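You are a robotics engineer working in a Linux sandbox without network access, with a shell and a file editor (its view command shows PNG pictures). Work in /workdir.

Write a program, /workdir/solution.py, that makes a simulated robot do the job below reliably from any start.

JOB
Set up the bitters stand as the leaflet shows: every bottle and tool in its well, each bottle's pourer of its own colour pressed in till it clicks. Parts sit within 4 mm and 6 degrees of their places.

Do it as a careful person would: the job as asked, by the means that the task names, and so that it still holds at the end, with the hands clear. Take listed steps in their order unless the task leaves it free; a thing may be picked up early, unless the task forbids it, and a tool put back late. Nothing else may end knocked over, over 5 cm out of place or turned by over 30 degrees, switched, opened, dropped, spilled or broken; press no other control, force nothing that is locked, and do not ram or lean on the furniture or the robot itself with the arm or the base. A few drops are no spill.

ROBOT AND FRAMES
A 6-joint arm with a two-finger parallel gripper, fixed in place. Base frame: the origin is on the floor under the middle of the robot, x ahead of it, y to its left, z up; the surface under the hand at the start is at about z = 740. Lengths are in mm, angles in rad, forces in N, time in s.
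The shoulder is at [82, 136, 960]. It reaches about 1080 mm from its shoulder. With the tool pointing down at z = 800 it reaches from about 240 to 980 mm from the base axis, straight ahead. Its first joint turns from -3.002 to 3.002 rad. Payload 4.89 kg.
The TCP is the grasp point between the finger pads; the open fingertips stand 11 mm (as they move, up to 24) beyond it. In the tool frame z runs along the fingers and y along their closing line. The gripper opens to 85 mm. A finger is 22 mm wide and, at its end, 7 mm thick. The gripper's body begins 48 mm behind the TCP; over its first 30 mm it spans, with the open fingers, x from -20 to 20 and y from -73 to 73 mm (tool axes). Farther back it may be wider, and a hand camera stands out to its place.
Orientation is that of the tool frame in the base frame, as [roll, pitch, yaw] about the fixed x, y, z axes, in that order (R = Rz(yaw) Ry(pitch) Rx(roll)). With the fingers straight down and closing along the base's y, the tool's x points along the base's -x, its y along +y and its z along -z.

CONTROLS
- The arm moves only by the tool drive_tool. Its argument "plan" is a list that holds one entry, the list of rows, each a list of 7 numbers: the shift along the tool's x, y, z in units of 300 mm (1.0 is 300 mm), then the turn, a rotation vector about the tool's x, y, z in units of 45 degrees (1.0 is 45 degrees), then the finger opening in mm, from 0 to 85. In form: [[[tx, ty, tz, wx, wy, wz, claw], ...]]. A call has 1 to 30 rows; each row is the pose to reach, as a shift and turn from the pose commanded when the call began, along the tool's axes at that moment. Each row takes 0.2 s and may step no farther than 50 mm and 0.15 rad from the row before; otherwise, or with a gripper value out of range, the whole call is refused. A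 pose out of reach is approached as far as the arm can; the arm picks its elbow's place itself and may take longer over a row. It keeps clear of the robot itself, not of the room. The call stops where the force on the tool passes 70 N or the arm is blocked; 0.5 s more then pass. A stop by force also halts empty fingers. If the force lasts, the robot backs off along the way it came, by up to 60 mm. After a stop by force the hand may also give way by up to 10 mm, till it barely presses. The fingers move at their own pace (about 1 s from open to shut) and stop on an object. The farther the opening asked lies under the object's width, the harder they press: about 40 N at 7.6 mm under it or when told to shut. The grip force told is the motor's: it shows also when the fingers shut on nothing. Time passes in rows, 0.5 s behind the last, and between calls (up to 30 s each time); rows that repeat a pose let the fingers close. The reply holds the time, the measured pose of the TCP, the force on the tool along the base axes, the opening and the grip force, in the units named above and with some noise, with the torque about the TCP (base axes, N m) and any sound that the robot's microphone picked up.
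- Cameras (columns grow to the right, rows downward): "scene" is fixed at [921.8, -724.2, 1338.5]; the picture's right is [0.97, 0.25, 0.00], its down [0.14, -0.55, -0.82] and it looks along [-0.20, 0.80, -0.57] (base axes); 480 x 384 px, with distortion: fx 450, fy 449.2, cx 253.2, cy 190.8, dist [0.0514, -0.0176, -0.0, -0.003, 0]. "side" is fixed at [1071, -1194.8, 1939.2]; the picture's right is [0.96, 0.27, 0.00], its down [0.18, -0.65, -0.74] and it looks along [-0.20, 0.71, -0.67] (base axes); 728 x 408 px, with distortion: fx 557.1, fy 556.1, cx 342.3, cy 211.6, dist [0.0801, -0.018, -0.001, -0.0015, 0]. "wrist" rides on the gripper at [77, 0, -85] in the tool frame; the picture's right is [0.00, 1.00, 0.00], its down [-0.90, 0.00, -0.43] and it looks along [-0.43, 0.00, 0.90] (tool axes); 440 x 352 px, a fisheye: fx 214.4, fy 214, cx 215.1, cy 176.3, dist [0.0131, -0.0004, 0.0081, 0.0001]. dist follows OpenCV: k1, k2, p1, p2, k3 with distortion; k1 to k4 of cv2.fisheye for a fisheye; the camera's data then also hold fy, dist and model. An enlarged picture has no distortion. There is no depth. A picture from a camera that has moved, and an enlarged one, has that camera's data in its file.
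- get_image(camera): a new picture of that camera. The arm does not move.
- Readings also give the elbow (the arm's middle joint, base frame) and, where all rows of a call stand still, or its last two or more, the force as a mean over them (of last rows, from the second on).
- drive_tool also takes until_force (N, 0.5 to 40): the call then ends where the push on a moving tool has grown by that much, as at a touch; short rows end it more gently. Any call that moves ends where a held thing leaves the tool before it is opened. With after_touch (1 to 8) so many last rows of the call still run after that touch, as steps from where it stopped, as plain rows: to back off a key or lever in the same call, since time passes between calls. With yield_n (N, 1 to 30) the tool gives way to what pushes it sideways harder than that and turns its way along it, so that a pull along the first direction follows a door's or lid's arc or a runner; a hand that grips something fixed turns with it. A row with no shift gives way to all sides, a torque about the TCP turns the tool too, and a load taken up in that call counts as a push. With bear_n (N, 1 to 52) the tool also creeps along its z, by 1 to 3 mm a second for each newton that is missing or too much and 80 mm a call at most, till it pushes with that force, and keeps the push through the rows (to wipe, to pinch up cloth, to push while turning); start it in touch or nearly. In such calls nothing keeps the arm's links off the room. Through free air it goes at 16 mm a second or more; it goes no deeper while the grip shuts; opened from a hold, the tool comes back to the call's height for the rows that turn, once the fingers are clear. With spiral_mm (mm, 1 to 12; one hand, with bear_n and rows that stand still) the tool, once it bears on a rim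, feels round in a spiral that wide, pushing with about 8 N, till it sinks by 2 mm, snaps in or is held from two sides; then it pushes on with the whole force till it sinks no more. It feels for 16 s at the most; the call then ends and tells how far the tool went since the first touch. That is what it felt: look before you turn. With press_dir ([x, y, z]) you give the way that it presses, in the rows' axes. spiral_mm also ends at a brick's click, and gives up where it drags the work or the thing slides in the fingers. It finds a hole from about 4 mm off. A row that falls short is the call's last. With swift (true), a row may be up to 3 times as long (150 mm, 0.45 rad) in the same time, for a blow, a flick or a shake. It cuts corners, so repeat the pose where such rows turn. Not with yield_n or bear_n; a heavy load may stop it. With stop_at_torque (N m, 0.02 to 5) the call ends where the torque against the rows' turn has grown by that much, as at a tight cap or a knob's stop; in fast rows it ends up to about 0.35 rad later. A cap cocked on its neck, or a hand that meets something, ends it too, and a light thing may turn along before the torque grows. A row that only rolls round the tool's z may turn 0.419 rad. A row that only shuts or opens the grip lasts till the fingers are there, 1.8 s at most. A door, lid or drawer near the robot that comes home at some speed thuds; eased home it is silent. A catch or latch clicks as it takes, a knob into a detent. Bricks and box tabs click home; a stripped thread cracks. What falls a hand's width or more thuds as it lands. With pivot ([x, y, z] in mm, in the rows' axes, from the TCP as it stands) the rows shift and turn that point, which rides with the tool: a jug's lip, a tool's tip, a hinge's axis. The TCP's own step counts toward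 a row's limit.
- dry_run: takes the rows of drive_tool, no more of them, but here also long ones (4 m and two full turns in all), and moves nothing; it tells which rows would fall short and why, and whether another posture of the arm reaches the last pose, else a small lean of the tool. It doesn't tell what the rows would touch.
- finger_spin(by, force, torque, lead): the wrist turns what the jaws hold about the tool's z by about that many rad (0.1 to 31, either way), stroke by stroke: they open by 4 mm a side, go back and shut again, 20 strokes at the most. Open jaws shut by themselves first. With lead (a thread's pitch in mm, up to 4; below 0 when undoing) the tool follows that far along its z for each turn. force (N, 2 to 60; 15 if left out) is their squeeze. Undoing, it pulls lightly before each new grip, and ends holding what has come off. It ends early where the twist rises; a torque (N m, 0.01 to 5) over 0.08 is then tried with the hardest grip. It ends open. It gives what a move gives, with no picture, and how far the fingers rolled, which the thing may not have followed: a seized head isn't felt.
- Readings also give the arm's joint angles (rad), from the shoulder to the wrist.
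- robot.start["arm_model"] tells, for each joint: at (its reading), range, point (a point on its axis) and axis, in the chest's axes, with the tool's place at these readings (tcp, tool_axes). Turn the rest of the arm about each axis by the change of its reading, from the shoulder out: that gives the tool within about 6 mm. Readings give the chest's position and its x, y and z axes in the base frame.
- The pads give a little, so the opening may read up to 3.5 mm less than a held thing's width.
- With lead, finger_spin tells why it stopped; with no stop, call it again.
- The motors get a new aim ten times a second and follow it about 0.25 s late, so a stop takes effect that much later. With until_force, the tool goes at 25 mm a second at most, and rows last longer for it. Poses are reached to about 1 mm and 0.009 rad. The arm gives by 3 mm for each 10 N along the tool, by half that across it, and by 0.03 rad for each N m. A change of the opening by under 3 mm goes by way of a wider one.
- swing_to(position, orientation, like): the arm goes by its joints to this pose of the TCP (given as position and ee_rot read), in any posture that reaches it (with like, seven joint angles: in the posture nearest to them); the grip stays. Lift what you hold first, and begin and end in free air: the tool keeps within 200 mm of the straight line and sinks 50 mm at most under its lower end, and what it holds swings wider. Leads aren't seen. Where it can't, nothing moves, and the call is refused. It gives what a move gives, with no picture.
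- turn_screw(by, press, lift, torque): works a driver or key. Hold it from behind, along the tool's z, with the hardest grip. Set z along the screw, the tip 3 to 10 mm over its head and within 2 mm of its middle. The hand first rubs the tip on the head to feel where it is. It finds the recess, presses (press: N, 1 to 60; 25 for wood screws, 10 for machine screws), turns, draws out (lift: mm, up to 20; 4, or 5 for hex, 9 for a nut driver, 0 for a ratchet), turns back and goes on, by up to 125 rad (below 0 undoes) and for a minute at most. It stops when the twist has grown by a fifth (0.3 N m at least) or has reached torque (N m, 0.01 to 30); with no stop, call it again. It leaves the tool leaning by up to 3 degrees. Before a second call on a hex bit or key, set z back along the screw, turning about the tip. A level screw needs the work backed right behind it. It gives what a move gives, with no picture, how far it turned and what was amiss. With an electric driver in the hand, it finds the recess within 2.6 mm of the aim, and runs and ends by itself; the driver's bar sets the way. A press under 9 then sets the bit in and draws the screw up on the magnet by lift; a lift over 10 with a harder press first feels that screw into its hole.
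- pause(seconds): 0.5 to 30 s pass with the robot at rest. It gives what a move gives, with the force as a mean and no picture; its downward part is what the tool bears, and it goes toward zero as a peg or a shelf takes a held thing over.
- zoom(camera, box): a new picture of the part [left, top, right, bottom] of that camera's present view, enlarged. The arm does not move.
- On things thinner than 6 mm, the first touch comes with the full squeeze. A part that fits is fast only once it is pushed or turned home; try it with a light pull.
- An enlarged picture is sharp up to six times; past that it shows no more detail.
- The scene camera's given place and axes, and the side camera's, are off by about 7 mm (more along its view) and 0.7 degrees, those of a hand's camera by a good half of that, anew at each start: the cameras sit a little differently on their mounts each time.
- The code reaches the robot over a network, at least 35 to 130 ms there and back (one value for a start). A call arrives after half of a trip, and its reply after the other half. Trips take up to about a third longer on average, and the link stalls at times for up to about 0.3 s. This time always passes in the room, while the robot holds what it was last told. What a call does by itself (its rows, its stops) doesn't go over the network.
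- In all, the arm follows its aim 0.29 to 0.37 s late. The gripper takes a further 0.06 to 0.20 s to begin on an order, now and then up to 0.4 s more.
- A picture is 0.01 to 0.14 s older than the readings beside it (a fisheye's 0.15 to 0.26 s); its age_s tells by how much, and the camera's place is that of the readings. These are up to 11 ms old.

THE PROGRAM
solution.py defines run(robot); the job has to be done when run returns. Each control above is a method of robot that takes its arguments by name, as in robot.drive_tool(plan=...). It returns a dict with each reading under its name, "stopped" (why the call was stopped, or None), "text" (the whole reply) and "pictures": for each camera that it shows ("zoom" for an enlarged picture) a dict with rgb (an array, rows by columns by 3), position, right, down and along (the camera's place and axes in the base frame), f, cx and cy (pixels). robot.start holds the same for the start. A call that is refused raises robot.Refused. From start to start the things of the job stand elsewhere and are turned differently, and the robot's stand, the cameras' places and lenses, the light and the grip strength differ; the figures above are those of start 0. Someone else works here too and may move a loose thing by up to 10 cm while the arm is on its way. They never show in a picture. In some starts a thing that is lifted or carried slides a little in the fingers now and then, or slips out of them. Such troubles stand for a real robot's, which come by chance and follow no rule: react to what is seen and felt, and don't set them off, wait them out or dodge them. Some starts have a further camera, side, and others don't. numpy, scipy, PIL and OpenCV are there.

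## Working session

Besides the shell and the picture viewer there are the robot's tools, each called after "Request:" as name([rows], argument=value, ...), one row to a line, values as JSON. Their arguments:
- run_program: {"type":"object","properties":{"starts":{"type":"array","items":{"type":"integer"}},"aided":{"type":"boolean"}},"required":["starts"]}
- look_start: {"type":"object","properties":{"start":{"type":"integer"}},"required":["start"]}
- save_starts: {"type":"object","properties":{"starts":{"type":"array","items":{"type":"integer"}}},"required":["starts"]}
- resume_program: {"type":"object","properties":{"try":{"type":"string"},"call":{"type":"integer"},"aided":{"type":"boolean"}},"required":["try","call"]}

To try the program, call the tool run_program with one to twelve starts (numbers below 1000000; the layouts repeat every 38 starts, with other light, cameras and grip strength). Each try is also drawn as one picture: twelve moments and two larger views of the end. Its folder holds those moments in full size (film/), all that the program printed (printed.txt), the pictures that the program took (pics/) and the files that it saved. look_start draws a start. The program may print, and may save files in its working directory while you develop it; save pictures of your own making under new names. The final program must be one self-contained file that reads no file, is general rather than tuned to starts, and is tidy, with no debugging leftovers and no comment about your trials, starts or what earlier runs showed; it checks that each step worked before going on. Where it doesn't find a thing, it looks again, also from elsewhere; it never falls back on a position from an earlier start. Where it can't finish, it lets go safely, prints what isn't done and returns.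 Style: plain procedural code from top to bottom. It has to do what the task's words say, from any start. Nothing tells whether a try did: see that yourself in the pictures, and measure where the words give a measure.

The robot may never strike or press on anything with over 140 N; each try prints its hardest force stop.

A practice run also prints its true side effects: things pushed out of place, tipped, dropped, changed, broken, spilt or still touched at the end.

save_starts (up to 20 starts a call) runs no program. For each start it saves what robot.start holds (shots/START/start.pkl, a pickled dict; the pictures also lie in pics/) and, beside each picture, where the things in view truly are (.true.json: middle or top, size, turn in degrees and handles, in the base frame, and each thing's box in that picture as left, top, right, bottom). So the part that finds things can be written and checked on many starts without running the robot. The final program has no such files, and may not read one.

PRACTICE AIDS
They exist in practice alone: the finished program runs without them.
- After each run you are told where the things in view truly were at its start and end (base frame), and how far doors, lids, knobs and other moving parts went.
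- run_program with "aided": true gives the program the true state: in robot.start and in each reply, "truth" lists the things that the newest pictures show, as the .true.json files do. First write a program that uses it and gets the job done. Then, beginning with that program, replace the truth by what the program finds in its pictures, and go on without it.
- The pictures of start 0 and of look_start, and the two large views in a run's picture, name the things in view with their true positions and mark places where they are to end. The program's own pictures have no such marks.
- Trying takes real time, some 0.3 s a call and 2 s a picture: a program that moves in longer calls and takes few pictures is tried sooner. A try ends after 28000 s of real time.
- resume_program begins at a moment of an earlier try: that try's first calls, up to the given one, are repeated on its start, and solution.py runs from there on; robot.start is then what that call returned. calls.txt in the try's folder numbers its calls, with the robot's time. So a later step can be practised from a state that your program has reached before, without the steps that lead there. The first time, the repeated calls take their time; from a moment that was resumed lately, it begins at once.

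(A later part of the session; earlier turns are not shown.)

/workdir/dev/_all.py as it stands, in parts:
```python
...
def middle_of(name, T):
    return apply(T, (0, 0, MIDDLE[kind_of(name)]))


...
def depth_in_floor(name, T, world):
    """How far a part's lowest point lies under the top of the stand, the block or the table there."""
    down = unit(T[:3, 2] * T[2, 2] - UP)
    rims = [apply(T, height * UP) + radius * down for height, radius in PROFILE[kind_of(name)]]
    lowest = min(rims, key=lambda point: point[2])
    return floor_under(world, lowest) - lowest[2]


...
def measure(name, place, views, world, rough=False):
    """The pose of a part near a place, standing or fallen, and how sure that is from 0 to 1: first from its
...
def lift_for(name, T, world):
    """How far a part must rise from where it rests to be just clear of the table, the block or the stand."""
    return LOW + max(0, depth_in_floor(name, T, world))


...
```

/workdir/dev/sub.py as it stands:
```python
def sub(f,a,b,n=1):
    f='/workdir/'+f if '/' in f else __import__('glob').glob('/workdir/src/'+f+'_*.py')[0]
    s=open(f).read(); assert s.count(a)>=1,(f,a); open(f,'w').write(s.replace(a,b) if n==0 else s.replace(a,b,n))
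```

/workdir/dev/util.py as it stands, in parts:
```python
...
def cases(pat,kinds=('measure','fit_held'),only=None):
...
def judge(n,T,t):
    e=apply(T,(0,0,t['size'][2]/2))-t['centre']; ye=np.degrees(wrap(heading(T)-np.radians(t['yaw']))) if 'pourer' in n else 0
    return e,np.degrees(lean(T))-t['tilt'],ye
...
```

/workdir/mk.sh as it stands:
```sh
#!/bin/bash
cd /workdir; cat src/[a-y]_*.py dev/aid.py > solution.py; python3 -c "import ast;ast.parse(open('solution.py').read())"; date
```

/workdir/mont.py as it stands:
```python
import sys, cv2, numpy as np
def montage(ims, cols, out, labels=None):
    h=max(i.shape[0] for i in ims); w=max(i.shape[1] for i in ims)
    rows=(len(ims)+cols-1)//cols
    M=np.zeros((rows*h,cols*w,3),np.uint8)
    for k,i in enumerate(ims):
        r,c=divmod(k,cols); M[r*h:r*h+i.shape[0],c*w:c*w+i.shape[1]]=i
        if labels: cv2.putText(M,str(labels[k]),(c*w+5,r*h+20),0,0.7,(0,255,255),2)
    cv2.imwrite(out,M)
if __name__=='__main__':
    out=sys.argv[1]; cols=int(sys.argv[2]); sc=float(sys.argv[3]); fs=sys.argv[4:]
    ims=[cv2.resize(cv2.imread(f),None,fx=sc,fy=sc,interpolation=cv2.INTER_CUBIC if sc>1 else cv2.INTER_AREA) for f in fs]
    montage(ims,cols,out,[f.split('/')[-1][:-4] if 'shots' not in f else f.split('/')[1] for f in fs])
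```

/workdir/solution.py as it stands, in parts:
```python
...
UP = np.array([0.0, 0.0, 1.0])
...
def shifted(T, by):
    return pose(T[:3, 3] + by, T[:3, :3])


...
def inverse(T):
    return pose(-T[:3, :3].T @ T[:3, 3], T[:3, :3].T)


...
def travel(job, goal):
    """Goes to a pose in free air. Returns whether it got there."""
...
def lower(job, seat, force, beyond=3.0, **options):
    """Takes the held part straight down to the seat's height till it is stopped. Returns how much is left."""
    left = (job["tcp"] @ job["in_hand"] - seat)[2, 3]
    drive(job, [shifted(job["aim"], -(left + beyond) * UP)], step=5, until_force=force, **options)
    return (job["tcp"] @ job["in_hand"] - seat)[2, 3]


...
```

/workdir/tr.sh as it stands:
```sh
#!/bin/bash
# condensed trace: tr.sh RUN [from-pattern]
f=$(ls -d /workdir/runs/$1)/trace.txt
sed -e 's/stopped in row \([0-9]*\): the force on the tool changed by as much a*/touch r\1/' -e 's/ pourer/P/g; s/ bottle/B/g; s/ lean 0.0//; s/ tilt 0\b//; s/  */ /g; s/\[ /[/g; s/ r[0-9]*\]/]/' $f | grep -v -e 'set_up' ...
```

View /workdir/v/a.png

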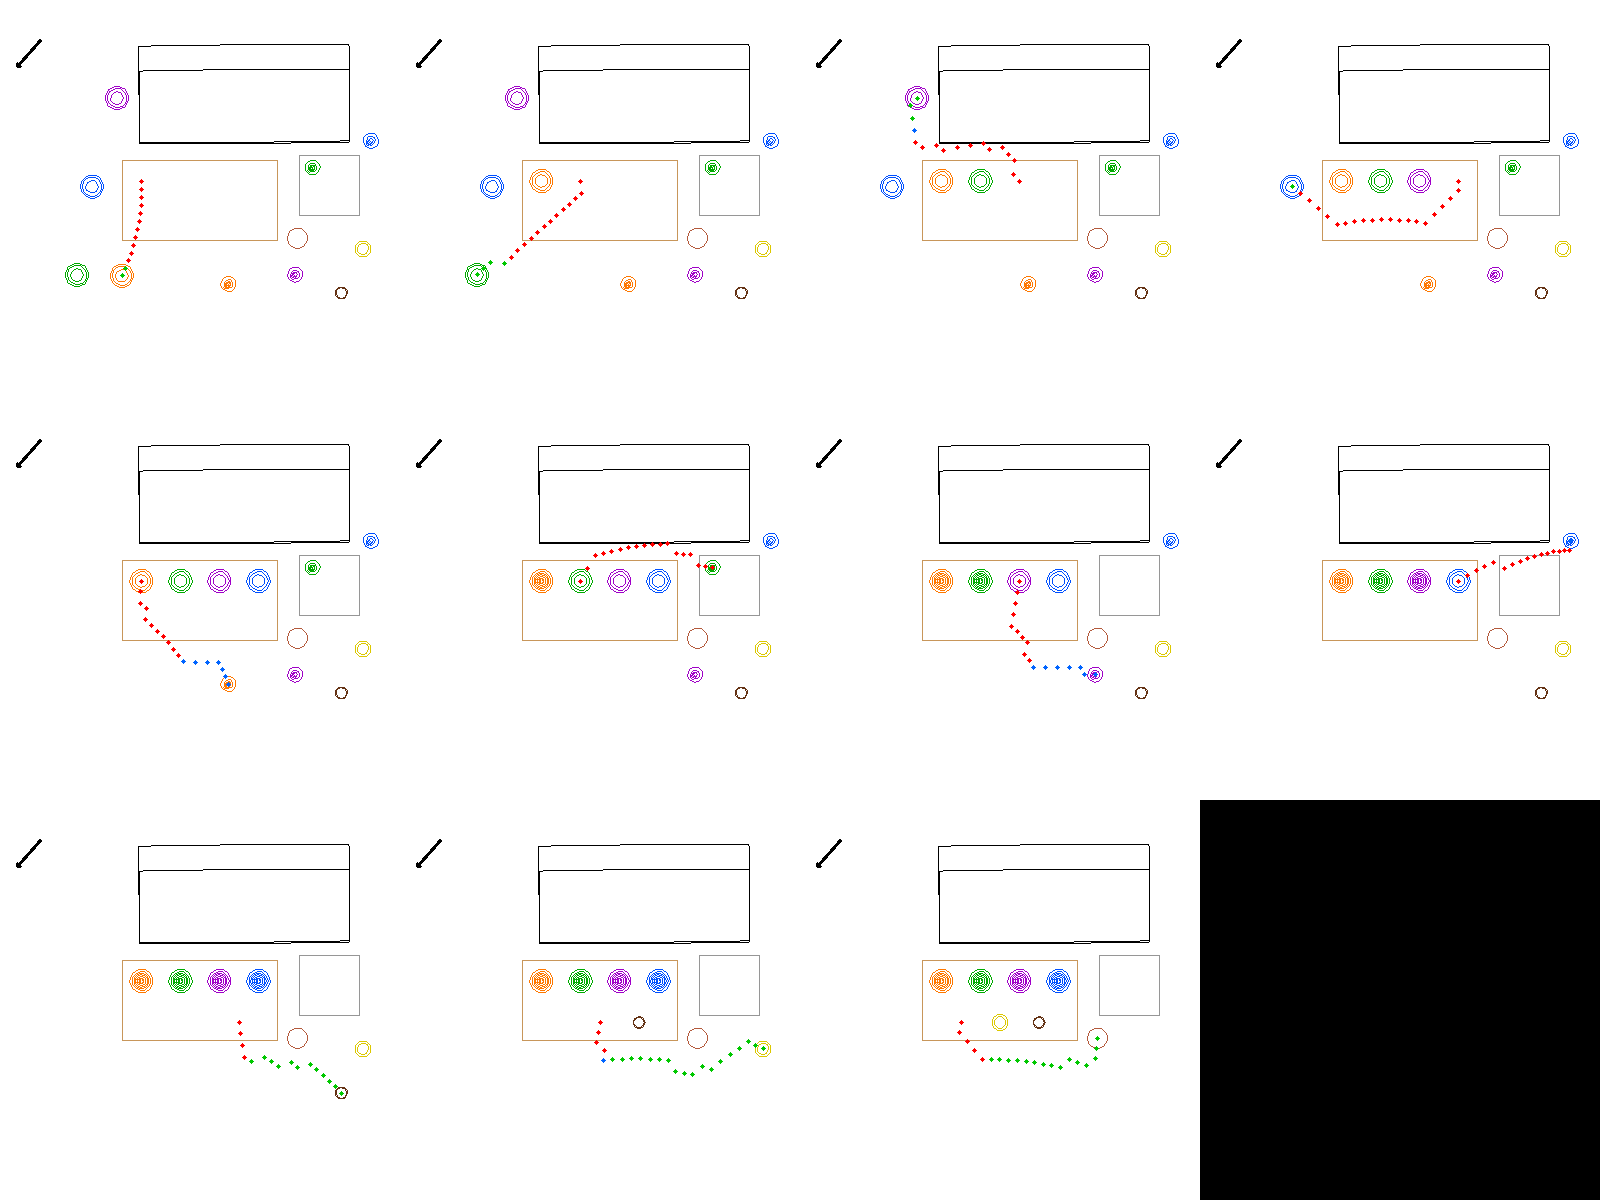

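```bash
cd /workdir; ./mk.sh; awk 'length>120 {print FILENAME":"FNR": "$0}' src/*.py; cd dev; cat > t31.py <<'E'
from util import *
import _all
for c in list(cases('017_start1185',('measure',),'purple pourer'))[:9]:
    n=c['name']; q,T=measure(n,middle_of(n,c['world'][n]),c['views'],c['world']); print(c['tag'],len(c['views']),round(q,2),*[np.round(x,1) for x in judge(n,T,c['truth'])],c['truth']['tilt'],round(depth_in_floor(n,T,c['world']),1))
E
python3 t31.py
```

```text
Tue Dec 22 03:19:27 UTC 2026
1185:170 1 0.89 [-0.7 -1.7  0. ] -0.2 -0.9 90 0.0
1185:175 2 0.78 [-0.6 -1.   0.2] -1.0 -5.3 90 0.0
1185:179 3 0.77 [-0.3 -0.9  0.2] -1.3 -6.3 90 0.0
1185:203 1 0.51 [ 11.3 -14.2  10.6] -56.5 83.8 119 0.0
1185:208 2 0.78 [-0.4 -1.3 -0.1] 0.3 1.2 119 0.0
1185:213 3 0.72 [-0.  -0.9 -0.1] -0.1 9.8 119 0.0
1185:241 1 0.9 [-0.3 -1.8 -0. ] 0.1 -0.1 90 0.0
1185:245 2 0.86 [-0.1 -0.9  0.1] -0.7 0.2 90 0.0
1185:249 3 0.82 [-0.2 -0.6  0.1] -0.8 0.1 90 0.0
```

Request:
run_program(starts=[1185,1223,122,39,242,477,1104,1254,1295,1347,1391,1430], aided=true)

```text
start 1185: the program ran to its end; ended at 884 s after 349 calls; force stops 0; side effects: none; picture: runs/020_start1185/film.png
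truly, at the start (base frame, mm): bitters stand middle [611.0, -32.0, 760.0], turned -46.0 degrees; small orange bottle middle [534.0, -159.0, 802.0], turned -179.0 degrees; small green bottle middle [413.0, 174.0, 802.0], turned -170.0 degrees; small purple bottle middle [452.0, -60.0, 802.0], turned -156.0 degrees; small blue bottle middle [532.0, 185.0, 802.0], turned 77.0 degrees; thimble measure middle [621.0, -228.0, 778.0], turned 98.0 degrees; citrus mister middle [738.0, -233.0, 791.0], turned 133.0 degrees; wooden muddler middle [793.0, -294.0, 808.0], turned 107.0 degrees; orange pourer middle [701.0, -292.0, 773.0], turned -40.0 degrees; green pourer middle [940.0, -208.0, 773.0], turned 140.0 degrees; purple pourer middle [772.0, -61.0, 755.0], turned -142.0 degrees; blue pourer middle [885.0, -185.0, 782.0], turned -49.0 degrees; bitters leaflet middle [890.0, 47.0, 873.0], turned -44.0 degrees; yellow coupling middle [747.0, 410.0, 749.0], turned 136.0 degrees; green coupling middle [817.0, 348.0, 749.0], turned 136.0 degrees
truly, at the end (base frame, mm): bitters stand middle [611.0, -32.0, 760.0], turned -46.0 degrees; small orange bottle middle [559.0, 80.0, 810.0], turned -151.0 degrees; small green bottle middle [611.0, 22.0, 810.0], turned 175.0 degrees; small purple bottle middle [665.0, -33.0, 810.0], turned -143.0 degrees; small blue bottle middle [719.0, -90.0, 810.0], turned 60.0 degrees; thimble measure middle [525.0, -6.0, 786.0], turned 127.0 degrees; citrus mister middle [578.0, -63.0, 799.0], turned 146.0 degrees; wooden muddler middle [632.0, -119.0, 816.0], turned 121.0 degrees; orange pourer middle [559.0, 80.0, 889.0], turned -46.0 degrees; green pourer middle [611.0, 22.0, 889.0], turned -46.0 degrees; purple pourer middle [665.0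, -33.0, 889.0], turned -46.0 degrees; blue pourer middle [719.0, -90.0, 889.0], turned -46.0 degrees; bitters leaflet middle [890.0, 47.0, 873.0], turned -44.0 degrees; pourer block middle [836.0, -182.0, 753.0], turned -49.0 degrees
Done: all parts are in their places.
calls 349 pictures 116 real 1573

start 1223: the program ran to its end; ended at 886 s after 340 calls; force stops 0; side effects: none; picture: runs/020_start1223/film.png
truly, at the start (base frame, mm): bitters stand middle [611.0, -32.0, 760.0], turned -46.0 degrees; small orange bottle middle [534.0, -159.0, 802.0], turned -179.0 degrees; small green bottle middle [413.0, 174.0, 802.0], turned -170.0 degrees; small purple bottle middle [452.0, -60.0, 802.0], turned -156.0 degrees; small blue bottle middle [532.0, 185.0, 802.0], turned 77.0 degrees; thimble measure middle [621.0, -228.0, 778.0], turned 98.0 degrees; citrus mister middle [738.0, -233.0, 791.0], turned 133.0 degrees; wooden muddler middle [793.0, -294.0, 808.0], turned 107.0 degrees; orange pourer middle [701.0, -292.0, 773.0], turned -40.0 degrees; green pourer middle [940.0, -208.0, 773.0], turned 140.0 degrees; purple pourer middle [772.0, -61.0, 755.0], turned -142.0 degrees; blue pourer middle [885.0, -185.0, 782.0], turned -49.0 degrees; bitters leaflet middle [890.0, 47.0, 873.0], turned -44.0 degrees
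truly, at the end (base frame, mm): bitters stand middle [611.0, -32.0, 760.0], turned -46.0 degrees; small orange bottle middle [558.0, 79.0, 810.0], turned -151.0 degrees; small green bottle middle [612.0, 22.0, 810.0], turned 174.0 degrees; small purple bottle middle [666.0, -33.0, 810.0], turned -143.0 degrees; small blue bottle middle [718.0, -91.0, 810.0], turned 60.0 degrees; thimble measure middle [525.0, -6.0, 786.0], turned 128.0 degrees; citrus mister middle [578.0, -63.0, 799.0], turned 147.0 degrees; wooden muddler middle [632.0, -118.0, 816.0], turned 120.0 degrees; orange pourer middle [558.0, 79.0, 889.0], turned -46.0 degrees; green pourer middle [612.0, 22.0, 889.0], turned -47.0 degrees; purple pourer middle [666.0, -33.0, 889.0], turned -46.0 degrees; blue pourer middle [718.0, -91.0, 889.0], turned -46.0 degrees; pourer block middle [836.0, -182.0, 753.0], turned -49.0 degrees; bitters leaflet middle [890.0, 47.0, 873.0], turned -44.0 degrees
Done: all parts are in their places.
calls 340 pictures 115 real 1604

start 122: the program ran to its end; ended at 753 s after 334 calls; force stops 0; side effects: none; picture: runs/020_start122/film.png
truly, at the start (base frame, mm): bitters stand middle [714.0, 57.0, 760.0], turned -45.0 degrees; small orange bottle middle [497.0, 59.0, 802.0], turned -173.0 degrees; small green bottle middle [435.0, 124.0, 802.0], turned 108.0 degrees; small purple bottle middle [735.0, 317.0, 802.0], turned -56.0 degrees; small blue bottle middle [580.0, 228.0, 802.0], turned 13.0 degrees; thimble measure middle [798.0, -135.0, 778.0], turned 139.0 degrees; citrus mister middle [875.0, -242.0, 791.0], turned -63.0 degrees; wooden muddler middle [783.0, -275.0, 808.0], turned 124.0 degrees; orange pourer middle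 [636.0, -103.0, 773.0], turned -122.0 degrees; green pourer middle [919.0, -57.0, 782.0], turned -45.0 degrees; purple pourer middle [743.0, -184.0, 773.0], turned -95.0 degrees; blue pourer middle [1040.0, -102.0, 773.0], turned -73.0 degrees
truly, at the end (base frame, mm): bitters stand middle [714.0, 57.0, 760.0], turned -45.0 degrees; small orange bottle middle [657.0, 167.0, 810.0], turned -158.0 degrees; small green bottle middle [712.0, 111.0, 810.0], turned 108.0 degrees; small purple bottle middle [768.0, 55.0, 810.0], turned -69.0 degrees; small blue bottle middle [822.0, 0.0, 810.0], turned -2.0 degrees; thimble measure middle [627.0, 79.0, 786.0], turned 169.0 degrees; citrus mister middle [682.0, 26.0, 799.0], turned -48.0 degrees; wooden muddler middle [737.0, -31.0, 816.0], turned 143.0 degrees; orange pourer middle [657.0, 167.0, 889.0], turned -45.0 degrees; green pourer middle [712.0, 111.0, 889.0], turned -46.0 degrees; purple pourer middle [768.0, 55.0, 889.0], turned -45.0 degrees; blue pourer middle [822.0, 0.0, 889.0], turned -43.0 degrees; bitters leaflet middle [925.0, 140.0, 873.0], turned -45.0 degrees; pourer block middle [919.0, -106.0, 753.0], turned -45.0 degrees
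Done: all parts are in their places.
calls 334 pictures 103 real 1268

start 39: the program ran to its end; ended at 872 s after 398 calls; force stops 0; side effects: none; picture: runs/020_start39/film.png
truly, at the start (base frame, mm): bitters stand middle [717.0, 127.0, 760.0], turned -47.0 degrees; small orange bottle middle [473.0, 172.0, 802.0], turned 157.0 degrees; small green bottle middle [489.0, 290.0, 802.0], turned -26.0 degrees; small purple bottle middle [622.0, 351.0, 802.0], turned -62.0 degrees; small blue bottle middle [510.0, 94.0, 802.0], turned -46.0 degrees; thimble measure middle [596.0, 25.0, 778.0], turned 64.0 degrees; citrus mister middle [707.0, -94.0, 791.0], turned -31.0 degrees; wooden muddler middle [811.0, -136.0, 808.0], turned 124.0 degrees; orange pourer middle [801.0, -73.0, 773.0], turned 34.0 degrees; green pourer middle [847.0, -182.0, 773.0], turned 104.0 degrees; purple pourer middle [676.0, -38.0, 773.0], turned 107.0 degrees; blue pourer middle [877.0, -120.0, 773.0], turned -132.0 degrees; bitters leaflet middle [902.0, 236.0, 873.0], turned -46.0 degrees
truly, at the end (base frame, mm): bitters stand middle [717.0, 127.0, 760.0], turned -47.0 degrees; small orange bottle middle [663.0, 239.0, 810.0], turned 153.0 degrees; small green bottle middle [719.0, 182.0, 810.0], turned -29.0 degrees; small purple bottle middle [771.0, 124.0, 810.0], turned -79.0 degrees; small blue bottle middle [824.0, 66.0, 810.0], turned -52.0 degrees; thimble measure middle [629.0, 153.0, 786.0], turned 163.0 degrees; citrus mister middle [685.0, 97.0, 799.0], turned -18.0 degrees; wooden muddler middle [737.0, 40.0, 816.0], turned 107.0 degrees; orange pourer middle [663.0, 239.0, 889.0], turned -47.0 degrees; green pourer middle [719.0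, 182.0, 889.0], turned -46.0 degrees; purple pourer middle [771.0, 124.0, 889.0], turned -46.0 degrees; blue pourer middle [824.0, 66.0, 889.0], turned -47.0 degrees; bitters leaflet middle [902.0, 236.0, 873.0], turned -46.0 degrees; pourer block middle [919.0, -35.0, 753.0], turned -45.0 degrees; syrup pump unit middle [1054.0, 459.0, 794.0], turned -135.0 degrees
Done: all parts are in their places.
calls 398 pictures 121 real 1519

start 242: the program ran to its end; ended at 776 s after 365 calls; force stops 0; side effects: none; picture: runs/020_start242/film.png
truly, at the start (base frame, mm): bitters stand middle [617.0, 15.0, 760.0], turned -42.0 degrees; small orange bottle middle [477.0, 189.0, 802.0], turned 88.0 degrees; small green bottle middle [384.0, 253.0, 802.0], turned 82.0 degrees; small purple bottle middle [385.0, 39.0, 802.0], turned 153.0 degrees; small blue bottle middle [539.0, 308.0, 802.0], turned 79.0 degrees; thimble measure middle [744.0, -234.0, 778.0], turned -104.0 degrees; citrus mister middle [509.0, -122.0, 791.0], turned -107.0 degrees; wooden muddler middle [661.0, -254.0, 808.0], turned 140.0 degrees; orange pourer middle [775.0, -153.0, 782.0], turned -42.0 degrees; green pourer middle [711.0, -299.0, 773.0], turned -20.0 degrees; purple pourer middle [577.0, -141.0, 773.0], turned 179.0 degrees; blue pourer middle [873.0, -148.0, 782.0], turned -42.0 degrees
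truly, at the end (base frame, mm): bitters stand middle [617.0, 15.0, 760.0], turned -42.0 degrees; small orange bottle middle [556.0, 122.0, 810.0], turned 77.0 degrees; small green bottle middle [613.0, 70.0, 810.0], turned 79.0 degrees; small purple bottle middle [672.0, 17.0, 810.0], turned 156.0 degrees; small blue bottle middle [729.0, -37.0, 810.0], turned 73.0 degrees; thimble measure middle [529.0, 34.0, 786.0], turned -101.0 degrees; citrus mister middle [587.0, -18.0, 799.0], turned -90.0 degrees; wooden muddler middle [644.0, -71.0, 816.0], turned 143.0 degrees; orange pourer middle [556.0, 122.0, 889.0], turned -42.0 degrees; green pourer middle [613.0, 70.0, 889.0], turned -42.0 degrees; purple pourer middle [672.0, 17.0, 889.0], turned -46.0 degrees; blue pourer middle [729.0, -37.0, 889.0], turned -43.0 degrees; bitters leaflet middle [844.0, 87.0, 873.0], turned -45.0 degrees; pourer block middle [824.0, -151.0, 753.0], turned -42.0 degrees
Done: all parts are in their places.
calls 365 pictures 107 real 1349

start 477: the program ran to its end; ended at 709 s after 320 calls; force stops 0; side effects: none; picture: runs/020_start477/film.png
truly, at the start (base frame, mm): bitters stand middle [635.0, 9.0, 760.0], turned -45.0 degrees; small orange bottle middle [472.0, 142.0, 802.0], turned -46.0 degrees; small green bottle middle [439.0, -35.0, 802.0], turned 24.0 degrees; small purple bottle middle [537.0, -108.0, 802.0], turned -121.0 degrees; small blue bottle middle [361.0, 64.0, 802.0], turned 176.0 degrees; thimble measure middle [788.0, -338.0, 778.0], turned -116.0 degrees; citrus mister middle [753.0, -157.0, 791.0], turned 113.0 degrees; wooden muddler middle [769.0, -262.0, 808.0], turned 166.0 degrees; orange pourer middle [602.0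, -146.0, 773.0], turned 168.0 degrees; green pourer middle [661.0, -248.0, 773.0], turned -44.0 degrees; purple pourer middle [585.0, -214.0, 773.0], turned -87.0 degrees; blue pourer middle [908.0, -196.0, 782.0], turned -45.0 degrees; bitters leaflet middle [891.0, 52.0, 873.0], turned -45.0 degrees; pourer block middle [859.0, -196.0, 753.0], turned -45.0 degrees
truly, at the end (base frame, mm): bitters stand middle [635.0, 9.0, 760.0], turned -45.0 degrees; small orange bottle middle [578.0, 119.0, 810.0], turned -46.0 degrees; small green bottle middle [634.0, 63.0, 810.0], turned 40.0 degrees; small purple bottle middle [690.0, 8.0, 810.0], turned -106.0 degrees; small blue bottle middle [744.0, -48.0, 810.0], turned -168.0 degrees; thimble measure middle [548.0, 32.0, 786.0], turned -96.0 degrees; citrus mister middle [603.0, -23.0, 799.0], turned 128.0 degrees; wooden muddler middle [657.0, -78.0, 816.0], turned -177.0 degrees; orange pourer middle [578.0, 119.0, 889.0], turned -45.0 degrees; green pourer middle [634.0, 63.0, 889.0], turned -46.0 degrees; purple pourer middle [690.0, 8.0, 889.0], turned -46.0 degrees; blue pourer middle [744.0, -48.0, 889.0], turned -46.0 degrees; bitters leaflet middle [891.0, 52.0, 873.0], turned -45.0 degrees; pourer block middle [859.0, -196.0, 753.0], turned -45.0 degrees
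Done: all parts are in their places.
calls 320 pictures 114 real 1292

start 1104: the program ran to its end; ended at 911 s after 373 calls; force stops 0; side effects: none; picture: runs/020_start1104/film.png
truly, at the start (base frame, mm): bitters stand middle [785.0, -14.0, 760.0], turned -45.0 degrees; small orange bottle middle [515.0, -14.0, 802.0], turned 65.0 degrees; small green bottle middle [641.0, 143.0, 802.0], turned -173.0 degrees; small purple bottle middle [744.0, 237.0, 802.0], turned 174.0 degrees; small blue bottle middle [531.0, 87.0, 802.0], turned 52.0 degrees; thimble measure middle [693.0, -141.0, 778.0], turned -74.0 degrees; citrus mister middle [905.0, -269.0, 791.0], turned -73.0 degrees; wooden muddler middle [863.0, -297.0, 808.0], turned 135.0 degrees; orange pourer middle [889.0, -341.0, 773.0], turned -58.0 degrees; green pourer middle [961.0, -75.0, 755.0], turned 176.0 degrees; purple pourer middle [762.0, -236.0, 773.0], turned 50.0 degrees; blue pourer middle [1037.0, -190.0, 782.0], turned -58.0 degrees
truly, at the end (base frame, mm): bitters stand middle [785.0, -14.0, 760.0], turned -45.0 degrees; small orange bottle middle [729.0, 97.0, 810.0], turned 80.0 degrees; small green bottle middle [784.0, 42.0, 810.0], turned 173.0 degrees; small purple bottle middle [840.0, -13.0, 810.0], turned 159.0 degrees; small blue bottle middle [895.0, -71.0, 810.0], turned 52.0 degrees; thimble measure middle [698.0, 9.0, 786.0], turned -74.0 degrees; citrus mister middle [753.0, -47.0, 799.0], turned -74.0 degrees; wooden muddler middle [808.0, -102.0, 816.0], turned 135.0 degrees; orange pourer middle [729.0, 97.0, 889.0], turned -46.0 degrees; green pourer middle [784.0, 42.0, 889.0], turned -45.0 degrees; purple pourer middle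 [840.0, -13.0, 889.0], turned -45.0 degrees; blue pourer middle [895.0, -71.0, 889.0], turned -45.0 degrees; bitters leaflet middle [1034.0, 48.0, 873.0], turned -44.0 degrees; pourer block middle [989.0, -179.0, 753.0], turned -58.0 degrees
Done: all parts are in their places.
calls 373 pictures 120 real 1630

start 1254: the program ran to its end; ended at 1393 s after 541 calls; force stops 0; side effects: none; picture: runs/020_start1254/film.png
truly, at the start (base frame, mm): bitters stand middle [784.0, 81.0, 760.0], turned -43.0 degrees; small orange bottle middle [557.0, 107.0, 802.0], turned 179.0 degrees; small green bottle middle [545.0, 211.0, 802.0], turned -42.0 degrees; small purple bottle middle [625.0, 57.0, 802.0], turned -42.0 degrees; small blue bottle middle [472.0, 158.0, 802.0], turned -156.0 degrees; thimble measure middle [818.0, -175.0, 778.0], turned 54.0 degrees; citrus mister middle [959.0, -207.0, 791.0], turned -46.0 degrees; wooden muddler middle [847.0, -242.0, 808.0], turned 142.0 degrees; orange pourer middle [769.0, -134.0, 773.0], turned 13.0 degrees; green pourer middle [908.0, -163.0, 773.0], turned -78.0 degrees; purple pourer middle [908.0, -56.0, 759.0], turned 157.0 degrees; blue pourer middle [898.0, -293.0, 773.0], turned -132.0 degrees
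truly, at the end (base frame, mm): bitters stand middle [784.0, 81.0, 760.0], turned -43.0 degrees; small orange bottle middle [725.0, 190.0, 810.0], turned -180.0 degrees; small green bottle middle [783.0, 136.0, 810.0], turned -40.0 degrees; small purple bottle middle [839.0, 83.0, 810.0], turned -128.0 degrees; small blue bottle middle [894.0, 28.0, 810.0], turned -154.0 degrees; thimble measure middle [697.0, 101.0, 786.0], turned 68.0 degrees; citrus mister middle [754.0, 48.0, 799.0], turned -30.0 degrees; wooden muddler middle [810.0, -5.0, 816.0], turned 158.0 degrees; orange pourer middle [725.0, 190.0, 889.0], turned -45.0 degrees; green pourer middle [783.0, 136.0, 889.0], turned -44.0 degrees; purple pourer middle [839.0, 83.0, 889.0], turned -42.0 degrees; blue pourer middle [894.0, 28.0, 889.0], turned -44.0 degrees; bitters leaflet middle [1021.0, 123.0, 873.0], turned -45.0 degrees; pourer block middle [990.0, -106.0, 753.0], turned -45.0 degrees
Done: all parts are in their places.
calls 541 pictures 189 real 2214

start 1295: the program ran to its end; ended at 842 s after 348 calls; force stops 0; side effects: none; picture: runs/020_start1295/film.png
truly, at the start (base frame, mm): bitters stand middle [714.0, -85.0, 760.0], turned -45.0 degrees; small orange bottle middle [709.0, -298.0, 802.0], turned -178.0 degrees; small green bottle middle [758.0, 160.0, 802.0], turned 26.0 degrees; small purple bottle middle [554.0, -137.0, 802.0], turned 7.0 degrees; small blue bottle middle [588.0, 124.0, 802.0], turned -38.0 degrees; thimble measure middle [604.0, -224.0, 778.0], turned 68.0 degrees; citrus mister middle [824.0, -426.0, 791.0], turned -178.0 degrees; wooden muddler middle [740.0, -370.0, 808.0], turned 134.0 degrees; orange pourer middle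 [816.0, -219.0, 771.0], turned 156.0 degrees; green pourer middle [919.0, -198.0, 782.0], turned -45.0 degrees; purple pourer middle [787.0, -327.0, 773.0], turned -173.0 degrees; blue pourer middle [991.0, -285.0, 773.0], turned 64.0 degrees; bitters leaflet middle [959.0, -32.0, 873.0], turned -44.0 degrees
truly, at the end (base frame, mm): bitters stand middle [714.0, -85.0, 760.0], turned -45.0 degrees; small orange bottle middle [658.0, 25.0, 810.0], turned -148.0 degrees; small green bottle middle [713.0, -30.0, 810.0], turned 11.0 degrees; small purple bottle middle [768.0, -85.0, 810.0], turned 22.0 degrees; small blue bottle middle [825.0, -140.0, 810.0], turned -53.0 degrees; thimble measure middle [627.0, -61.0, 786.0], turned 83.0 degrees; citrus mister middle [682.0, -116.0, 799.0], turned -118.0 degrees; wooden muddler middle [738.0, -171.0, 816.0], turned 149.0 degrees; orange pourer middle [658.0, 25.0, 889.0], turned -44.0 degrees; green pourer middle [713.0, -30.0, 889.0], turned -44.0 degrees; purple pourer middle [768.0, -85.0, 889.0], turned -46.0 degrees; blue pourer middle [825.0, -140.0, 889.0], turned -45.0 degrees; pourer block middle [919.0, -247.0, 753.0], turned -45.0 degrees; bitters leaflet middle [959.0, -32.0, 873.0], turned -44.0 degrees
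Done: all parts are in their places.
calls 348 pictures 115 real 1535

start 1347: the program ran to its end; ended at 1119 s after 411 calls; force stops 0; side effects: none; picture: runs/020_start1347/film.png
truly, at the start (base frame, mm): bitters stand middle [655.0, -13.0, 760.0], turned -46.0 degrees; small orange bottle middle [674.0, 214.0, 802.0], turned 60.0 degrees; small green bottle middle [545.0, 220.0, 802.0], turned 88.0 degrees; small purple bottle middle [494.0, -68.0, 802.0], turned 78.0 degrees; small blue bottle middle [380.0, 120.0, 802.0], turned 58.0 degrees; thimble measure middle [633.0, -268.0, 778.0], turned 83.0 degrees; citrus mister middle [582.0, -209.0, 791.0], turned 5.0 degrees; wooden muddler middle [711.0, -304.0, 808.0], turned 151.0 degrees; orange pourer middle [788.0, -283.0, 773.0], turned 126.0 degrees; green pourer middle [641.0, -186.0, 773.0], turned 71.0 degrees; purple pourer middle [692.0, -257.0, 755.0], turned 118.0 degrees; blue pourer middle [784.0, -227.0, 755.0], turned 12.0 degrees
truly, at the end (base frame, mm): bitters stand middle [655.0, -13.0, 760.0], turned -46.0 degrees; small orange bottle middle [600.0, 98.0, 810.0], turned 59.0 degrees; small green bottle middle [655.0, 42.0, 810.0], turned 87.0 degrees; small purple bottle middle [708.0, -15.0, 810.0], turned 91.0 degrees; small blue bottle middle [765.0, -70.0, 810.0], turned 58.0 degrees; thimble measure middle [569.0, 11.0, 786.0], turned 97.0 degrees; citrus mister middle [623.0, -44.0, 799.0], turned 19.0 degrees; wooden muddler middle [677.0, -101.0, 816.0], turned 135.0 degrees; orange pourer middle [600.0, 98.0, 889.0], turned -47.0 degrees; green pourer middle [655.0, 42.0, 889.0], turned -46.0 degrees; purple pourer middle [708.0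, -15.0, 889.0], turned -45.0 degrees; blue pourer middle [765.0, -70.0, 889.0], turned -47.0 degrees; bitters leaflet middle [884.0, 51.0, 873.0], turned -44.0 degrees; pourer block middle [846.0, -170.0, 753.0], turned -46.0 degrees; syrup pump unit middle [984.0, 317.0, 794.0], turned -135.0 degrees
Done: all parts are in their places.
calls 411 pictures 139 real 1776

start 1391: the program ran to its end; ended at 874 s after 356 calls; force stops 0; side effects: none; picture: runs/020_start1391/film.png
truly, at the start (base frame, mm): bitters stand middle [688.0, 104.0, 760.0], turned -47.0 degrees; small orange bottle middle [623.0, 329.0, 802.0], turned -123.0 degrees; small green bottle middle [525.0, 66.0, 802.0], turned -151.0 degrees; small purple bottle middle [549.0, 278.0, 802.0], turned -161.0 degrees; small blue bottle middle [438.0, 141.0, 802.0], turned 141.0 degrees; thimble measure middle [822.0, -211.0, 778.0], turned -175.0 degrees; citrus mister middle [671.0, -130.0, 791.0], turned 92.0 degrees; wooden muddler middle [748.0, -131.0, 808.0], turned 149.0 degrees; orange pourer middle [749.0, -231.0, 773.0], turned -34.0 degrees; green pourer middle [835.0, -161.0, 755.0], turned 122.0 degrees; purple pourer middle [542.0, -45.0, 773.0], turned -100.0 degrees; blue pourer middle [933.0, -59.0, 782.0], turned -43.0 degrees
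truly, at the end (base frame, mm): bitters stand middle [688.0, 104.0, 760.0], turned -47.0 degrees; small orange bottle middle [638.0, 217.0, 810.0], turned -125.0 degrees; small green bottle middle [689.0, 158.0, 810.0], turned -139.0 degrees; small purple bottle middle [741.0, 100.0, 810.0], turned 179.0 degrees; small blue bottle middle [794.0, 44.0, 810.0], turned 154.0 degrees; thimble measure middle [602.0, 130.0, 786.0], turned -147.0 degrees; citrus mister middle [656.0, 73.0, 799.0], turned 105.0 degrees; wooden muddler middle [708.0, 16.0, 816.0], turned 161.0 degrees; orange pourer middle [638.0, 217.0, 889.0], turned -46.0 degrees; green pourer middle [689.0, 158.0, 889.0], turned -47.0 degrees; purple pourer middle [741.0, 100.0, 889.0], turned -48.0 degrees; blue pourer middle [794.0, 44.0, 889.0], turned -48.0 degrees; bitters leaflet middle [912.0, 177.0, 873.0], turned -45.0 degrees; pourer block middle [883.0, -61.0, 753.0], turned -43.0 degrees
Done: all parts are in their places.
calls 356 pictures 117 real 1544

start 1430: the program ran to its end; ended at 912 s after 390 calls; force stops 0; side effects: none; picture: runs/020_start1430/film.png
truly, at the start (base frame, mm): bitters stand middle [713.0, 128.0, 760.0], turned -46.0 degrees; small orange bottle middle [715.0, 424.0, 802.0], turned -83.0 degrees; small green bottle middle [514.0, 116.0, 802.0], turned 174.0 degrees; small purple bottle middle [454.0, 175.0, 802.0], turned 104.0 degrees; small blue bottle middle [718.0, 314.0, 802.0], turned -24.0 degrees; thimble measure middle [582.0, 54.0, 778.0], turned -126.0 degrees; citrus mister middle [825.0, -225.0, 791.0], turned 135.0 degrees; wooden muddler middle [735.0, -155.0, 808.0], turned 138.0 degrees; orange pourer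 middle [616.0, -3.0, 773.0], turned -58.0 degrees; green pourer middle [812.0, -100.0, 773.0], turned -155.0 degrees; purple pourer middle [893.0, -133.0, 773.0], turned -66.0 degrees; blue pourer middle [779.0, -43.0, 755.0], turned -72.0 degrees
truly, at the end (base frame, mm): bitters stand middle [713.0, 128.0, 760.0], turned -46.0 degrees; small orange bottle middle [658.0, 239.0, 810.0], turned -84.0 degrees; small green bottle middle [713.0, 184.0, 810.0], turned 174.0 degrees; small purple bottle middle [768.0, 129.0, 810.0], turned 103.0 degrees; small blue bottle middle [821.0, 71.0, 810.0], turned -25.0 degrees; thimble measure middle [627.0, 153.0, 786.0], turned -142.0 degrees; citrus mister middle [681.0, 96.0, 799.0], turned 164.0 degrees; wooden muddler middle [735.0, 42.0, 816.0], turned 153.0 degrees; orange pourer middle [658.0, 239.0, 889.0], turned -46.0 degrees; green pourer middle [713.0, 184.0, 889.0], turned -45.0 degrees; purple pourer middle [768.0, 129.0, 889.0], turned -45.0 degrees; blue pourer middle [821.0, 71.0, 889.0], turned -45.0 degrees; bitters leaflet middle [963.0, 192.0, 873.0], turned -44.0 degrees; pourer block middle [919.0, -35.0, 753.0], turned -45.0 degrees
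Done: all parts are in their places.
calls 390 pictures 124 real 1582
```

```bash
cd /workdir; python3 odd.py '020_*' | cut -c1-140 | head -150
```

```text
== 020_start1104
 0.78 greenP [958.6 -105.4 749.9] lean 75.6 yaw 127 err [0.9 1.8 3.2] tilt 90 yaw 176.0
[161] grip > greenP cost 5.2 w12 open 30 tilt 1
[170] fit_held 1v 0.90 greenP [959. -108.4 767.6] lean 91.5 yaw -176 err [0.2 -0. -0.3] tilt 91 yaw 179.0 change [-0.8 -0.3 0.5]
[174] fit_held 1v 0.93 greenP [633.8 -81.9 767.5] lean 90.3 yaw -93 err [0.4 -0.2 -0.7] tilt 89 yaw -98.0 change [0.6 -0.6 0.1]
[190] measure 3v 0.86 greenP [633.3 -81.7 754.6] lean 89.0 yaw -100 err [-0. 0.1 0.2] tilt 90 yaw -95.0
[190] grip > greenP cost 4.1 w30 open 48 tilt 52
[199] low_route NONE
[252] grip > blueP cost 7.3 w9 open 27 tilt 26
[265] fit_held 1v 0.99 blueP [894.1 -70.5 895.8] lean 0.4 yaw -44 err [0.3 0.3 3.3] tilt 1 yaw -44.0 change [-0.3 0.5 1.2]
[274] lower left 2.9 xy [0.9 0.1] F [0.5 -0.1 0.7] M [-0.05, -0.08, 0.01]
== 020_start1185
[181] measure 1v 0.89 purpleP [792.1 -87.8 755.1] lean 90.2 yaw 38 err [-0.4 -1.3 -0. ] tilt 90 yaw -142.0
[190] grip > purpleP cost 4.6 w12 open 30 tilt 9
[210] measure 1v 0.85 purpleP [461.4 154.5 754.5] lean 88.9 yaw 134 err [-0. -0.1 0.2] tilt 90 yaw 128.0
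[217] grip > purpleP cost 4.1 w30 open 48 tilt 52
[225] low_route NONE
== 020_start122
 0.65 purpleB [738.4 319.7 740. ] yaw 0 err [3.4 2.7 0.5]
[86] fit_held 1v 0.90 purpleB [735.6 316.7 742.4] lean 0.5 yaw -0 err [-0.6 0.1 1.9] change [-0.1 0.1 -9.8]
[254] fit_held 1v 0.88 muddler [695.1 -95.5 739.1] lean 2.1 yaw 12 err [0.1 2.9 -2.4] tilt 1 change [1.9 -5.6 -16.2]
== 020_start1223
[168] measure 1v 0.86 purpleP [793.5 -87.7 754.6] lean 88.9 yaw 36 err [1.1 -1.1 0.2] tilt 90 yaw -142.0
[177] grip > purpleP cost 4.5 w12 open 30 tilt 9
[198] measure 1v 0.88 purpleP [492.9 151.2 754.5] lean 88.8 yaw -136 err [-0.6 0.7 0.2] tilt 90 yaw -142.0
[205] grip > purpleP cost 4.3 w30 open 48 tilt 52
[212] low_route NONE
== 020_start1254
 0.83 purpleP [911.9 -63. 739.9] yaw -0 err [3.9 -7. 14.4] tilt 67 yaw 157.0
[136] fit_held 1v 0.51 orangeP [754.7 -70.3 770.9] lean 0.8 yaw 1 err [2.7 9.2 31.4] tilt 24 yaw -11.0 change [-0.2 0.1 -0.4]
[136] carry NONE
[136] put_back > 
[143] check_parts ['orangeP']
[143] search_again > {'orangeP'}
[154] check_parts ['orangeP']
[159] measure 1v 0.54 orangeP [787.3 -57.2 750.2] lean 90.9 yaw 114 err [-16.3 -7.7 -5.3] tilt 90 yaw -66.0
[188] check_parts ['purpleP']
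[188] search_again > {'purpleP'}
 0.87 purpleP [926.8 -80. 746. ] lean 60.3 yaw 130 err [0. -1.8 3.6] tilt 67 yaw 157.0
[208] grip > orangeP cost 4.2 w30 open 48 tilt 34
[267] grip > purpleP cost 7.3 w30 open 48 tilt 17
[285] confirm_seated purpleP False
[285] twist_and_press > purpleP
[327] ~ stopped in row 11: the held thing left the tool; the command [] [895.9 -139.6 833.1] [0.5, 0.5, -1.1] w 0.1
[327] carry NONE
[330] search_again > ['blueP']
[341] check_parts ['blueP']
 0.85 blueP [878.4 -185.8 749.1] lean 73.6 yaw -119 err [-1.1 -1.7 3.6] tilt 90 yaw -58.0
[345] measure 1v 0.82 blueP [879.5 -182.5 754.8] lean 89.6 yaw -64 err [0.2 -1.4 0. ] tilt 90 yaw -58.0
[349] make_room > blueP
[362] grip False w57.8 tcp err [-0.6 -1.4 107.7]
[365] check_parts ['thimble']
[365] search_again > {'thimble'}
[376] check_parts ['thimble']
[418] grip > blueP cost 4.1 w30 open 48 tilt 52
[514] fit_held 1v 0.99 thimble [665.2 23.8 741.8] lean 0.2 yaw 12 err [0.1 -1.3 1.3] change [1.2 -0.5 -10.4]
== 020_start1295
 0.74 greenB [759.1 163.9 740. ] yaw 0 err [1.1 3.9 0.5]
 0.88 orangeP [819.8 -222.9 739.9] yaw -0 err [3.8 -3.9 2.4] tilt 36 yaw 156.0
[133] measure 1v 0.69 orangeP [827.1 -229.3 742.7] lean 22.7 yaw 35 err [1.8 -1.3 2.6] tilt 36 yaw 156.0
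[137] measure 2v 0.60 orangeP [828.6 -232.7 744. ] lean 35.3 yaw 148 err [-0.7 0.5 0.3] tilt 36 yaw 156.0
[148] low_route NONE
[183] check_parts ['mister']
[183] search_again > {'mister'}
[200] check_parts ['mister']
== 020_start1347
[131] low_route NONE
[190] low_route NONE
[202] check_parts ['purpleP']
[202] search_again > {'purpleP'}
[214] check_parts ['purpleP']
 0.75 purpleP [531.3 199.4 733.8] lean 29.0 yaw 23 err [18.3 -2.8 8.1] tilt 90 yaw -92.0
[229] grip > purpleP cost 4.2 w30 open 48 tilt 34
[262] grip > blueP cost 5.3 w12 open 23
[277] fit_held 1v 0.61 blueP [776.8 -192.6 769.5] lean 96.1 yaw -7 err [2.7 1.3 2. ] tilt 99 yaw -25.0 change [-0.4 1.8 3.7]
[281] fit_held 1v 0.62 blueP [560.9 203.5 768.1] lean 90.1 yaw -109 err [0.3 -0.5 2.1] tilt 93 yaw -131.0 change [0.1 0.4 0.2]
[290] measure 1v 0.93 blueP [562.6 206.6 754.9] lean 89.9 yaw -105 err [0.2 1.3 0. ] tilt 90 yaw 69.0
[300] grip > blueP cost 4.1 w30 open 48 tilt 52
[308] low_route NONE
== 020_start1391
[79] fit_held 1v 0.92 purpleB [547.7 278.3 742.9] lean 1.7 yaw 0 err [0.5 0.1 2.4] tilt 1 change [-2.4 1.9 -8.9]
[189] grip > greenP cost 4.2 w30 open 48 tilt 34
== 020_start1430
[224] grip > blueP cost 4.5 w12 open 30 tilt 1
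[253] grip > blueP cost 7.0 w30 open 48 tilt 52
[277] confirm_seated blueP False
[277] twist_and_press > blueP
== 020_start242
[230] fit_held 1v 0.90 blueP [773.8 -88.5 795.3] lean 0.3 yaw -42 err [-0.2 0.3 0.8] yaw -51.0 change [-0.3 0. 0.4]
[232] fit_held 1v 0.90 blueP [730.8 -35. 893.4] lean 0.3 yaw -43 err [-0.1 1.1 -0.1] yaw -51.0 change [0.1 -0.1 -0.4]
[244] confirm_seated blueP False
[244] twist_and_press > blueP
== 020_start39
[176] low_route NONE
[240] confirm_seated blueP False
[240] twist_and_press > blueP
[335] ~ stopped in row 9: the held thing left the tool; the commande [] [618.7 120.4 877.1] [0.0, -0.2, -0.2] w 0.0
[335] carry NONE
[338] search_again > ['thimble']
[349] check_parts ['thimble']
[373] fit_held 1v 0.89 thimble [630.2 153. 797.2] lean 0.7 yaw -32 err [0.7 -0.2 -5.3] tilt 1 change [0.2 -0.2 -5. ]
[381] lower left -3.4 xy [0.1 0.1] F [0.64 0.44 -0.74] M [0.04, -0.01, 0.02]
== 020_start477
[274] fit_held 1v 0.95 thimble [538.8 -83.1 740.3] lean 0.7 yaw 12 err [-0.6 0.1 -0.2] change [1.9 -2.3 -12.2]
[275] carry NONE
[278] search_again > ['thimble']
[289] check_parts ['thimble']
```

```bash
cd /workdir; ./tr.sh 020_start1254 122 215 | cut -c1-150; echo; ./tr.sh 020_start1347 160 232 | cut -c1-150
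```

```text
[122 267s] measure 1v 0.89 blueB [894.6 27. 748.1] yaw -0 err [0.6 -1. 0.6]
[122 267s] confirm_seated blueB True
[122 267s] fetch > orangeP
[127 275s] measure 1v 0.94 orangeP [769.7 -135.3 740. ] yaw 13 err [0.7 -1.3 0.5] yaw 13.0
[127 275s] grip > orangeP cost 1.2 w30 open 48
[132 291s] grip True w29.7 tcp err [-0.2 -0.5 0.5]
[134 292s] fit_held 1v 0.98 orangeP [769.5 -135.8 751.9] lean 0.5 yaw 13 err [0.6 -1.5 0.4] tilt 1 yaw 13.0 change [0.2 -0.3 0.5]
[134 292s] low_route 24 top 155
[135 302s] ~ touch r7 [] [754.7 -70.3 810.6] [-2.6, 0.9, 2.7] w 6.4
[135 302s] travel short
[136 302s] fit_held 1v 0.51 orangeP [754.7 -70.3 770.9] lean 0.8 yaw 1 err [2.7 9.2 31.4] tilt 24 yaw -11.0 change [-0.2 0.1 -0.4]
[136 302s] carry NONE
[136 302s] put_back > 
[136 302s] low_route 10 top 37
[137 306s] ~ touch r3 [] [752.8 -68.9 811.1] [0.7, 2.1, 1.7] w 6.4
[137 306s] travel short
[139 311s] fetch > orangeP
[143 315s] check_parts ['orangeP']
[143 315s] search_again > {'orangeP'}
[154 337s] check_parts ['orangeP']
[154 337s] search_parts 
 0.76 orangeP [743.3 -77.8 752.5] lean 82.9 yaw -50 err [0.5 -0.9 1.7] tilt 90 yaw -66.0
[159 349s] measure 1v 0.54 orangeP [787.3 -57.2 750.2] lean 90.9 yaw 114 err [-16.3 -7.7 -5.3] tilt 90 yaw -66.0
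[163 362s] measure 2v 0.86 orangeP [742.7 -77.1 754.7] lean 89.3 yaw -66 err [0.3 -0.5 0.1] tilt 90 yaw -66.0
[167 384s] measure 3v 0.83 orangeP [742.5 -77.1 754.6] lean 89.0 yaw -65 err [0.1 -0.5 0.2] tilt 90 yaw -66.0
[167 384s] grip > orangeP cost 0.2 w30 open 48
[172 408s] grip True w29.6 tcp err [-0.7 -0.3 -0.7]
[174 410s] fit_held 1v 0.95 orangeP [741. -76.7 766.6] lean 89.2 yaw -66 err [-0.4 -0.2 0. ] tilt 90 yaw -66.0 change [-0.9 -0.6 -0.1]
[174 410s] low_route 12 top 52
[176 421s] fit_held 1v 0.92 orangeP [599.4 -1. 768.2] lean 90.3 yaw -66 err [-1.1 -1.3 -0. ] tilt 91 yaw -66.0 change [0. -0.3 -0. ]
[178 424s] ~ touch r5 [] [621.8 8.7 769.8] [0.2, 0.2, 1.4] w 29.6
[178 424s] lower left -0.3 xy [0.9 -0.9] F [0.2 0.2 1.4] M [-0.04, -0.04, -0.01]
[180 428s] fetch > orangeP
[186 439s] measure 1v 0.83 orangeP [600.8 2.1 754.6] lean 89.2 yaw -67 err [2.4 -0.2 0.1] tilt 90 yaw -66.0
[188 448s] check_parts ['purpleP']
[188 448s] search_again > {'purpleP'}
[200 472s] search_parts 
 0.87 purpleP [926.8 -80. 746. ] lean 60.3 yaw 130 err [0. -1.8 3.6] tilt 67 yaw 157.0
[203 480s] measure 2v 0.68 orangeP [600. 1.9 754.6] lean 89.0 yaw -64 err [1.4 0. 0.2] tilt 90 yaw -66.0
[208 496s] measure 3v 0.72 orangeP [599.9 1.9 755.4] lean 90.7 yaw -67 err [1.6 -0.5 -0.1] tilt 90 yaw -66.0
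[208 496s] grip > orangeP cost 4.2 w30 open 48 tilt 34
[214 520s] grip True w29.3 tcp err [0.6 -0.3 -0.4]

[160 401s] fit_held 1v 0.96 greenP [655.3 42.2 895.2] lean 0.3 yaw -46 err [1.3 0. 0.7] tilt 1 yaw -46.0 change [-0.4 0.2 -0. ]
[163 405s] ~ touch r8 ['heard: snap'] [655.7 41.3 895.4] [-0.1, -0.6, 1.0] w 29.7
[163 405s] lower left 0.4 xy [0.4 -0.3] F [-1.04 -0.94 5.39] M [-0.01, -0.03, 0.02]
[167 411s] measure 1v 0.98 greenP [655.7 42.4 855.1] yaw -46 err [0.7 0.4 -0.4] yaw -46.0
[167 411s] confirm_seated greenP True
[167 411s] fetch > purpleP
[171 416s] measure 1v 0.87 purpleP [722.7 -241.2 755.1] lean 90.1 yaw 119 err [1.3 -0.2 -0. ] tilt 90 yaw 118.0
[175 428s] measure 2v 0.75 purpleP [722.4 -240.4 754.7] lean 89.4 yaw 118 err [0.9 0.7 0. ] tilt 90 yaw 118.0
[179 447s] measure 3v 0.76 purpleP [722.4 -240.3 754.5] lean 88.7 yaw 117 err [1. 0.7 0.2] tilt 90 yaw 118.0
[179 447s] grip > purpleP cost 2.7 w30 open 41 tilt 26
[188 475s] grip True w29.8 tcp err [0.3 0.2 0.4]
[190 477s] fit_held 1v 0.95 purpleP [722.5 -239.3 766.1] lean 90.1 yaw 118 err [1. 1.8 0.1] tilt 90 yaw 119.0 change [0. 1.1 0.4]
[190 477s] low_route NONE
[194 521s] fit_held 1v 0.95 purpleP [563.8 209.3 766. ] lean 90.2 yaw 88 err [1.3 1.4 -0.1] tilt 90 yaw 89.0 change [-0.3 -0.1 -0.5]
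[196 523s] ~ touch r5 [] [547.1 210. 769.4] [-0.3, -0.4, 1.3] w 29.8
[196 523s] lower left -0.8 xy [0.1 0.3] F [-0.3 -0.4 1.3] M [0.02, -0.01, 0.02]
[198 528s] fetch > purpleP
[202 534s] check_parts ['purpleP']
[202 534s] search_again > {'purpleP'}
[214 559s] check_parts ['purpleP']
[214 559s] search_parts 
 0.75 purpleP [531.3 199.4 733.8] lean 29.0 yaw 23 err [18.3 -2.8 8.1] tilt 90 yaw -92.0
[221 577s] measure 1v 0.87 purpleP [561.1 195.5 754.8] lean 89.7 yaw -90 err [-0.4 0.4 0. ] tilt 90 yaw -92.0
[225 589s] measure 2v 0.67 purpleP [561.9 195.7 754.9] lean 89.8 yaw -91 err [0.4 0.6 0. ] tilt 90 yaw -92.0
[229 600s] measure 3v 0.68 purpleP [562.2 196.3 754.8] lean 89.6 yaw -90 err [0.7 1.3 0. ] tilt 90 yaw -92.0
[229 600s] grip > purpleP cost 4.2 w30 open 48 tilt 34
```

```bash
cd /workdir/dev; python3 - <<'E'
from sub import sub
sub('g','''    """Sets the held part down on a free spot, or else where it was."""''','''    """Sets the held part down on a free spot, or else where it was, or else on whatever is under it."""''')
sub('g','''    if travel(job, shifted(seat, lift_for(name, seat, world) * UP) @ inverse(job["in_hand"])):
        lower(job, seat, 3, beyond=5)
''','''    travel(job, shifted(seat, lift_for(name, seat, world) * UP) @ inverse(job["in_hand"]))
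    if job["width"] > 3:
        lower(job, seat, 3, beyond=5)
''')
E
cd ..; cat > final.sh <<'E'
#!/bin/bash
cd /workdir; cat src/[a-y]_*.py > solution.py; python3 -c "import runpy; runpy.run_path('solution.py')"; md5sum solution.py; wc -l solution.py; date
E
chmod +x final.sh; ./final.sh; grep -n -i "trial\|start [0-9]\|debug\|open(\|truth\|print(" solution.py; rm -rf dev/src_020; cp -r src dev/src_020; python3 -c "
print([38*(40+k)+l for k,l in enumerate([0,2,3,4,7,13,17,23,24,37,10,5])])"
```

```text
965c738ae7603f88ff90ab6ef2f35d5e  solution.py
1914 solution.py
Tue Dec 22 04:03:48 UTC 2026
427:                for trial in (move(T, step), move(T, -step)):
428:                    value = score(trial)
430:                        best, T = value, trial
1892:        print("A step broke off:", trouble)
1905:        print("Not done: the stand was not found, so nothing has been set up.")
1912:            print("Done: all parts are in their places.")
1914:    print("Not done:", ", ".join(name for name in ORDER if name not in job["seated"]) or "the last check")
[1520, 1560, 1599, 1638, 1679, 1723, 1765, 1809, 1848, 1899, 1910, 1943]
```

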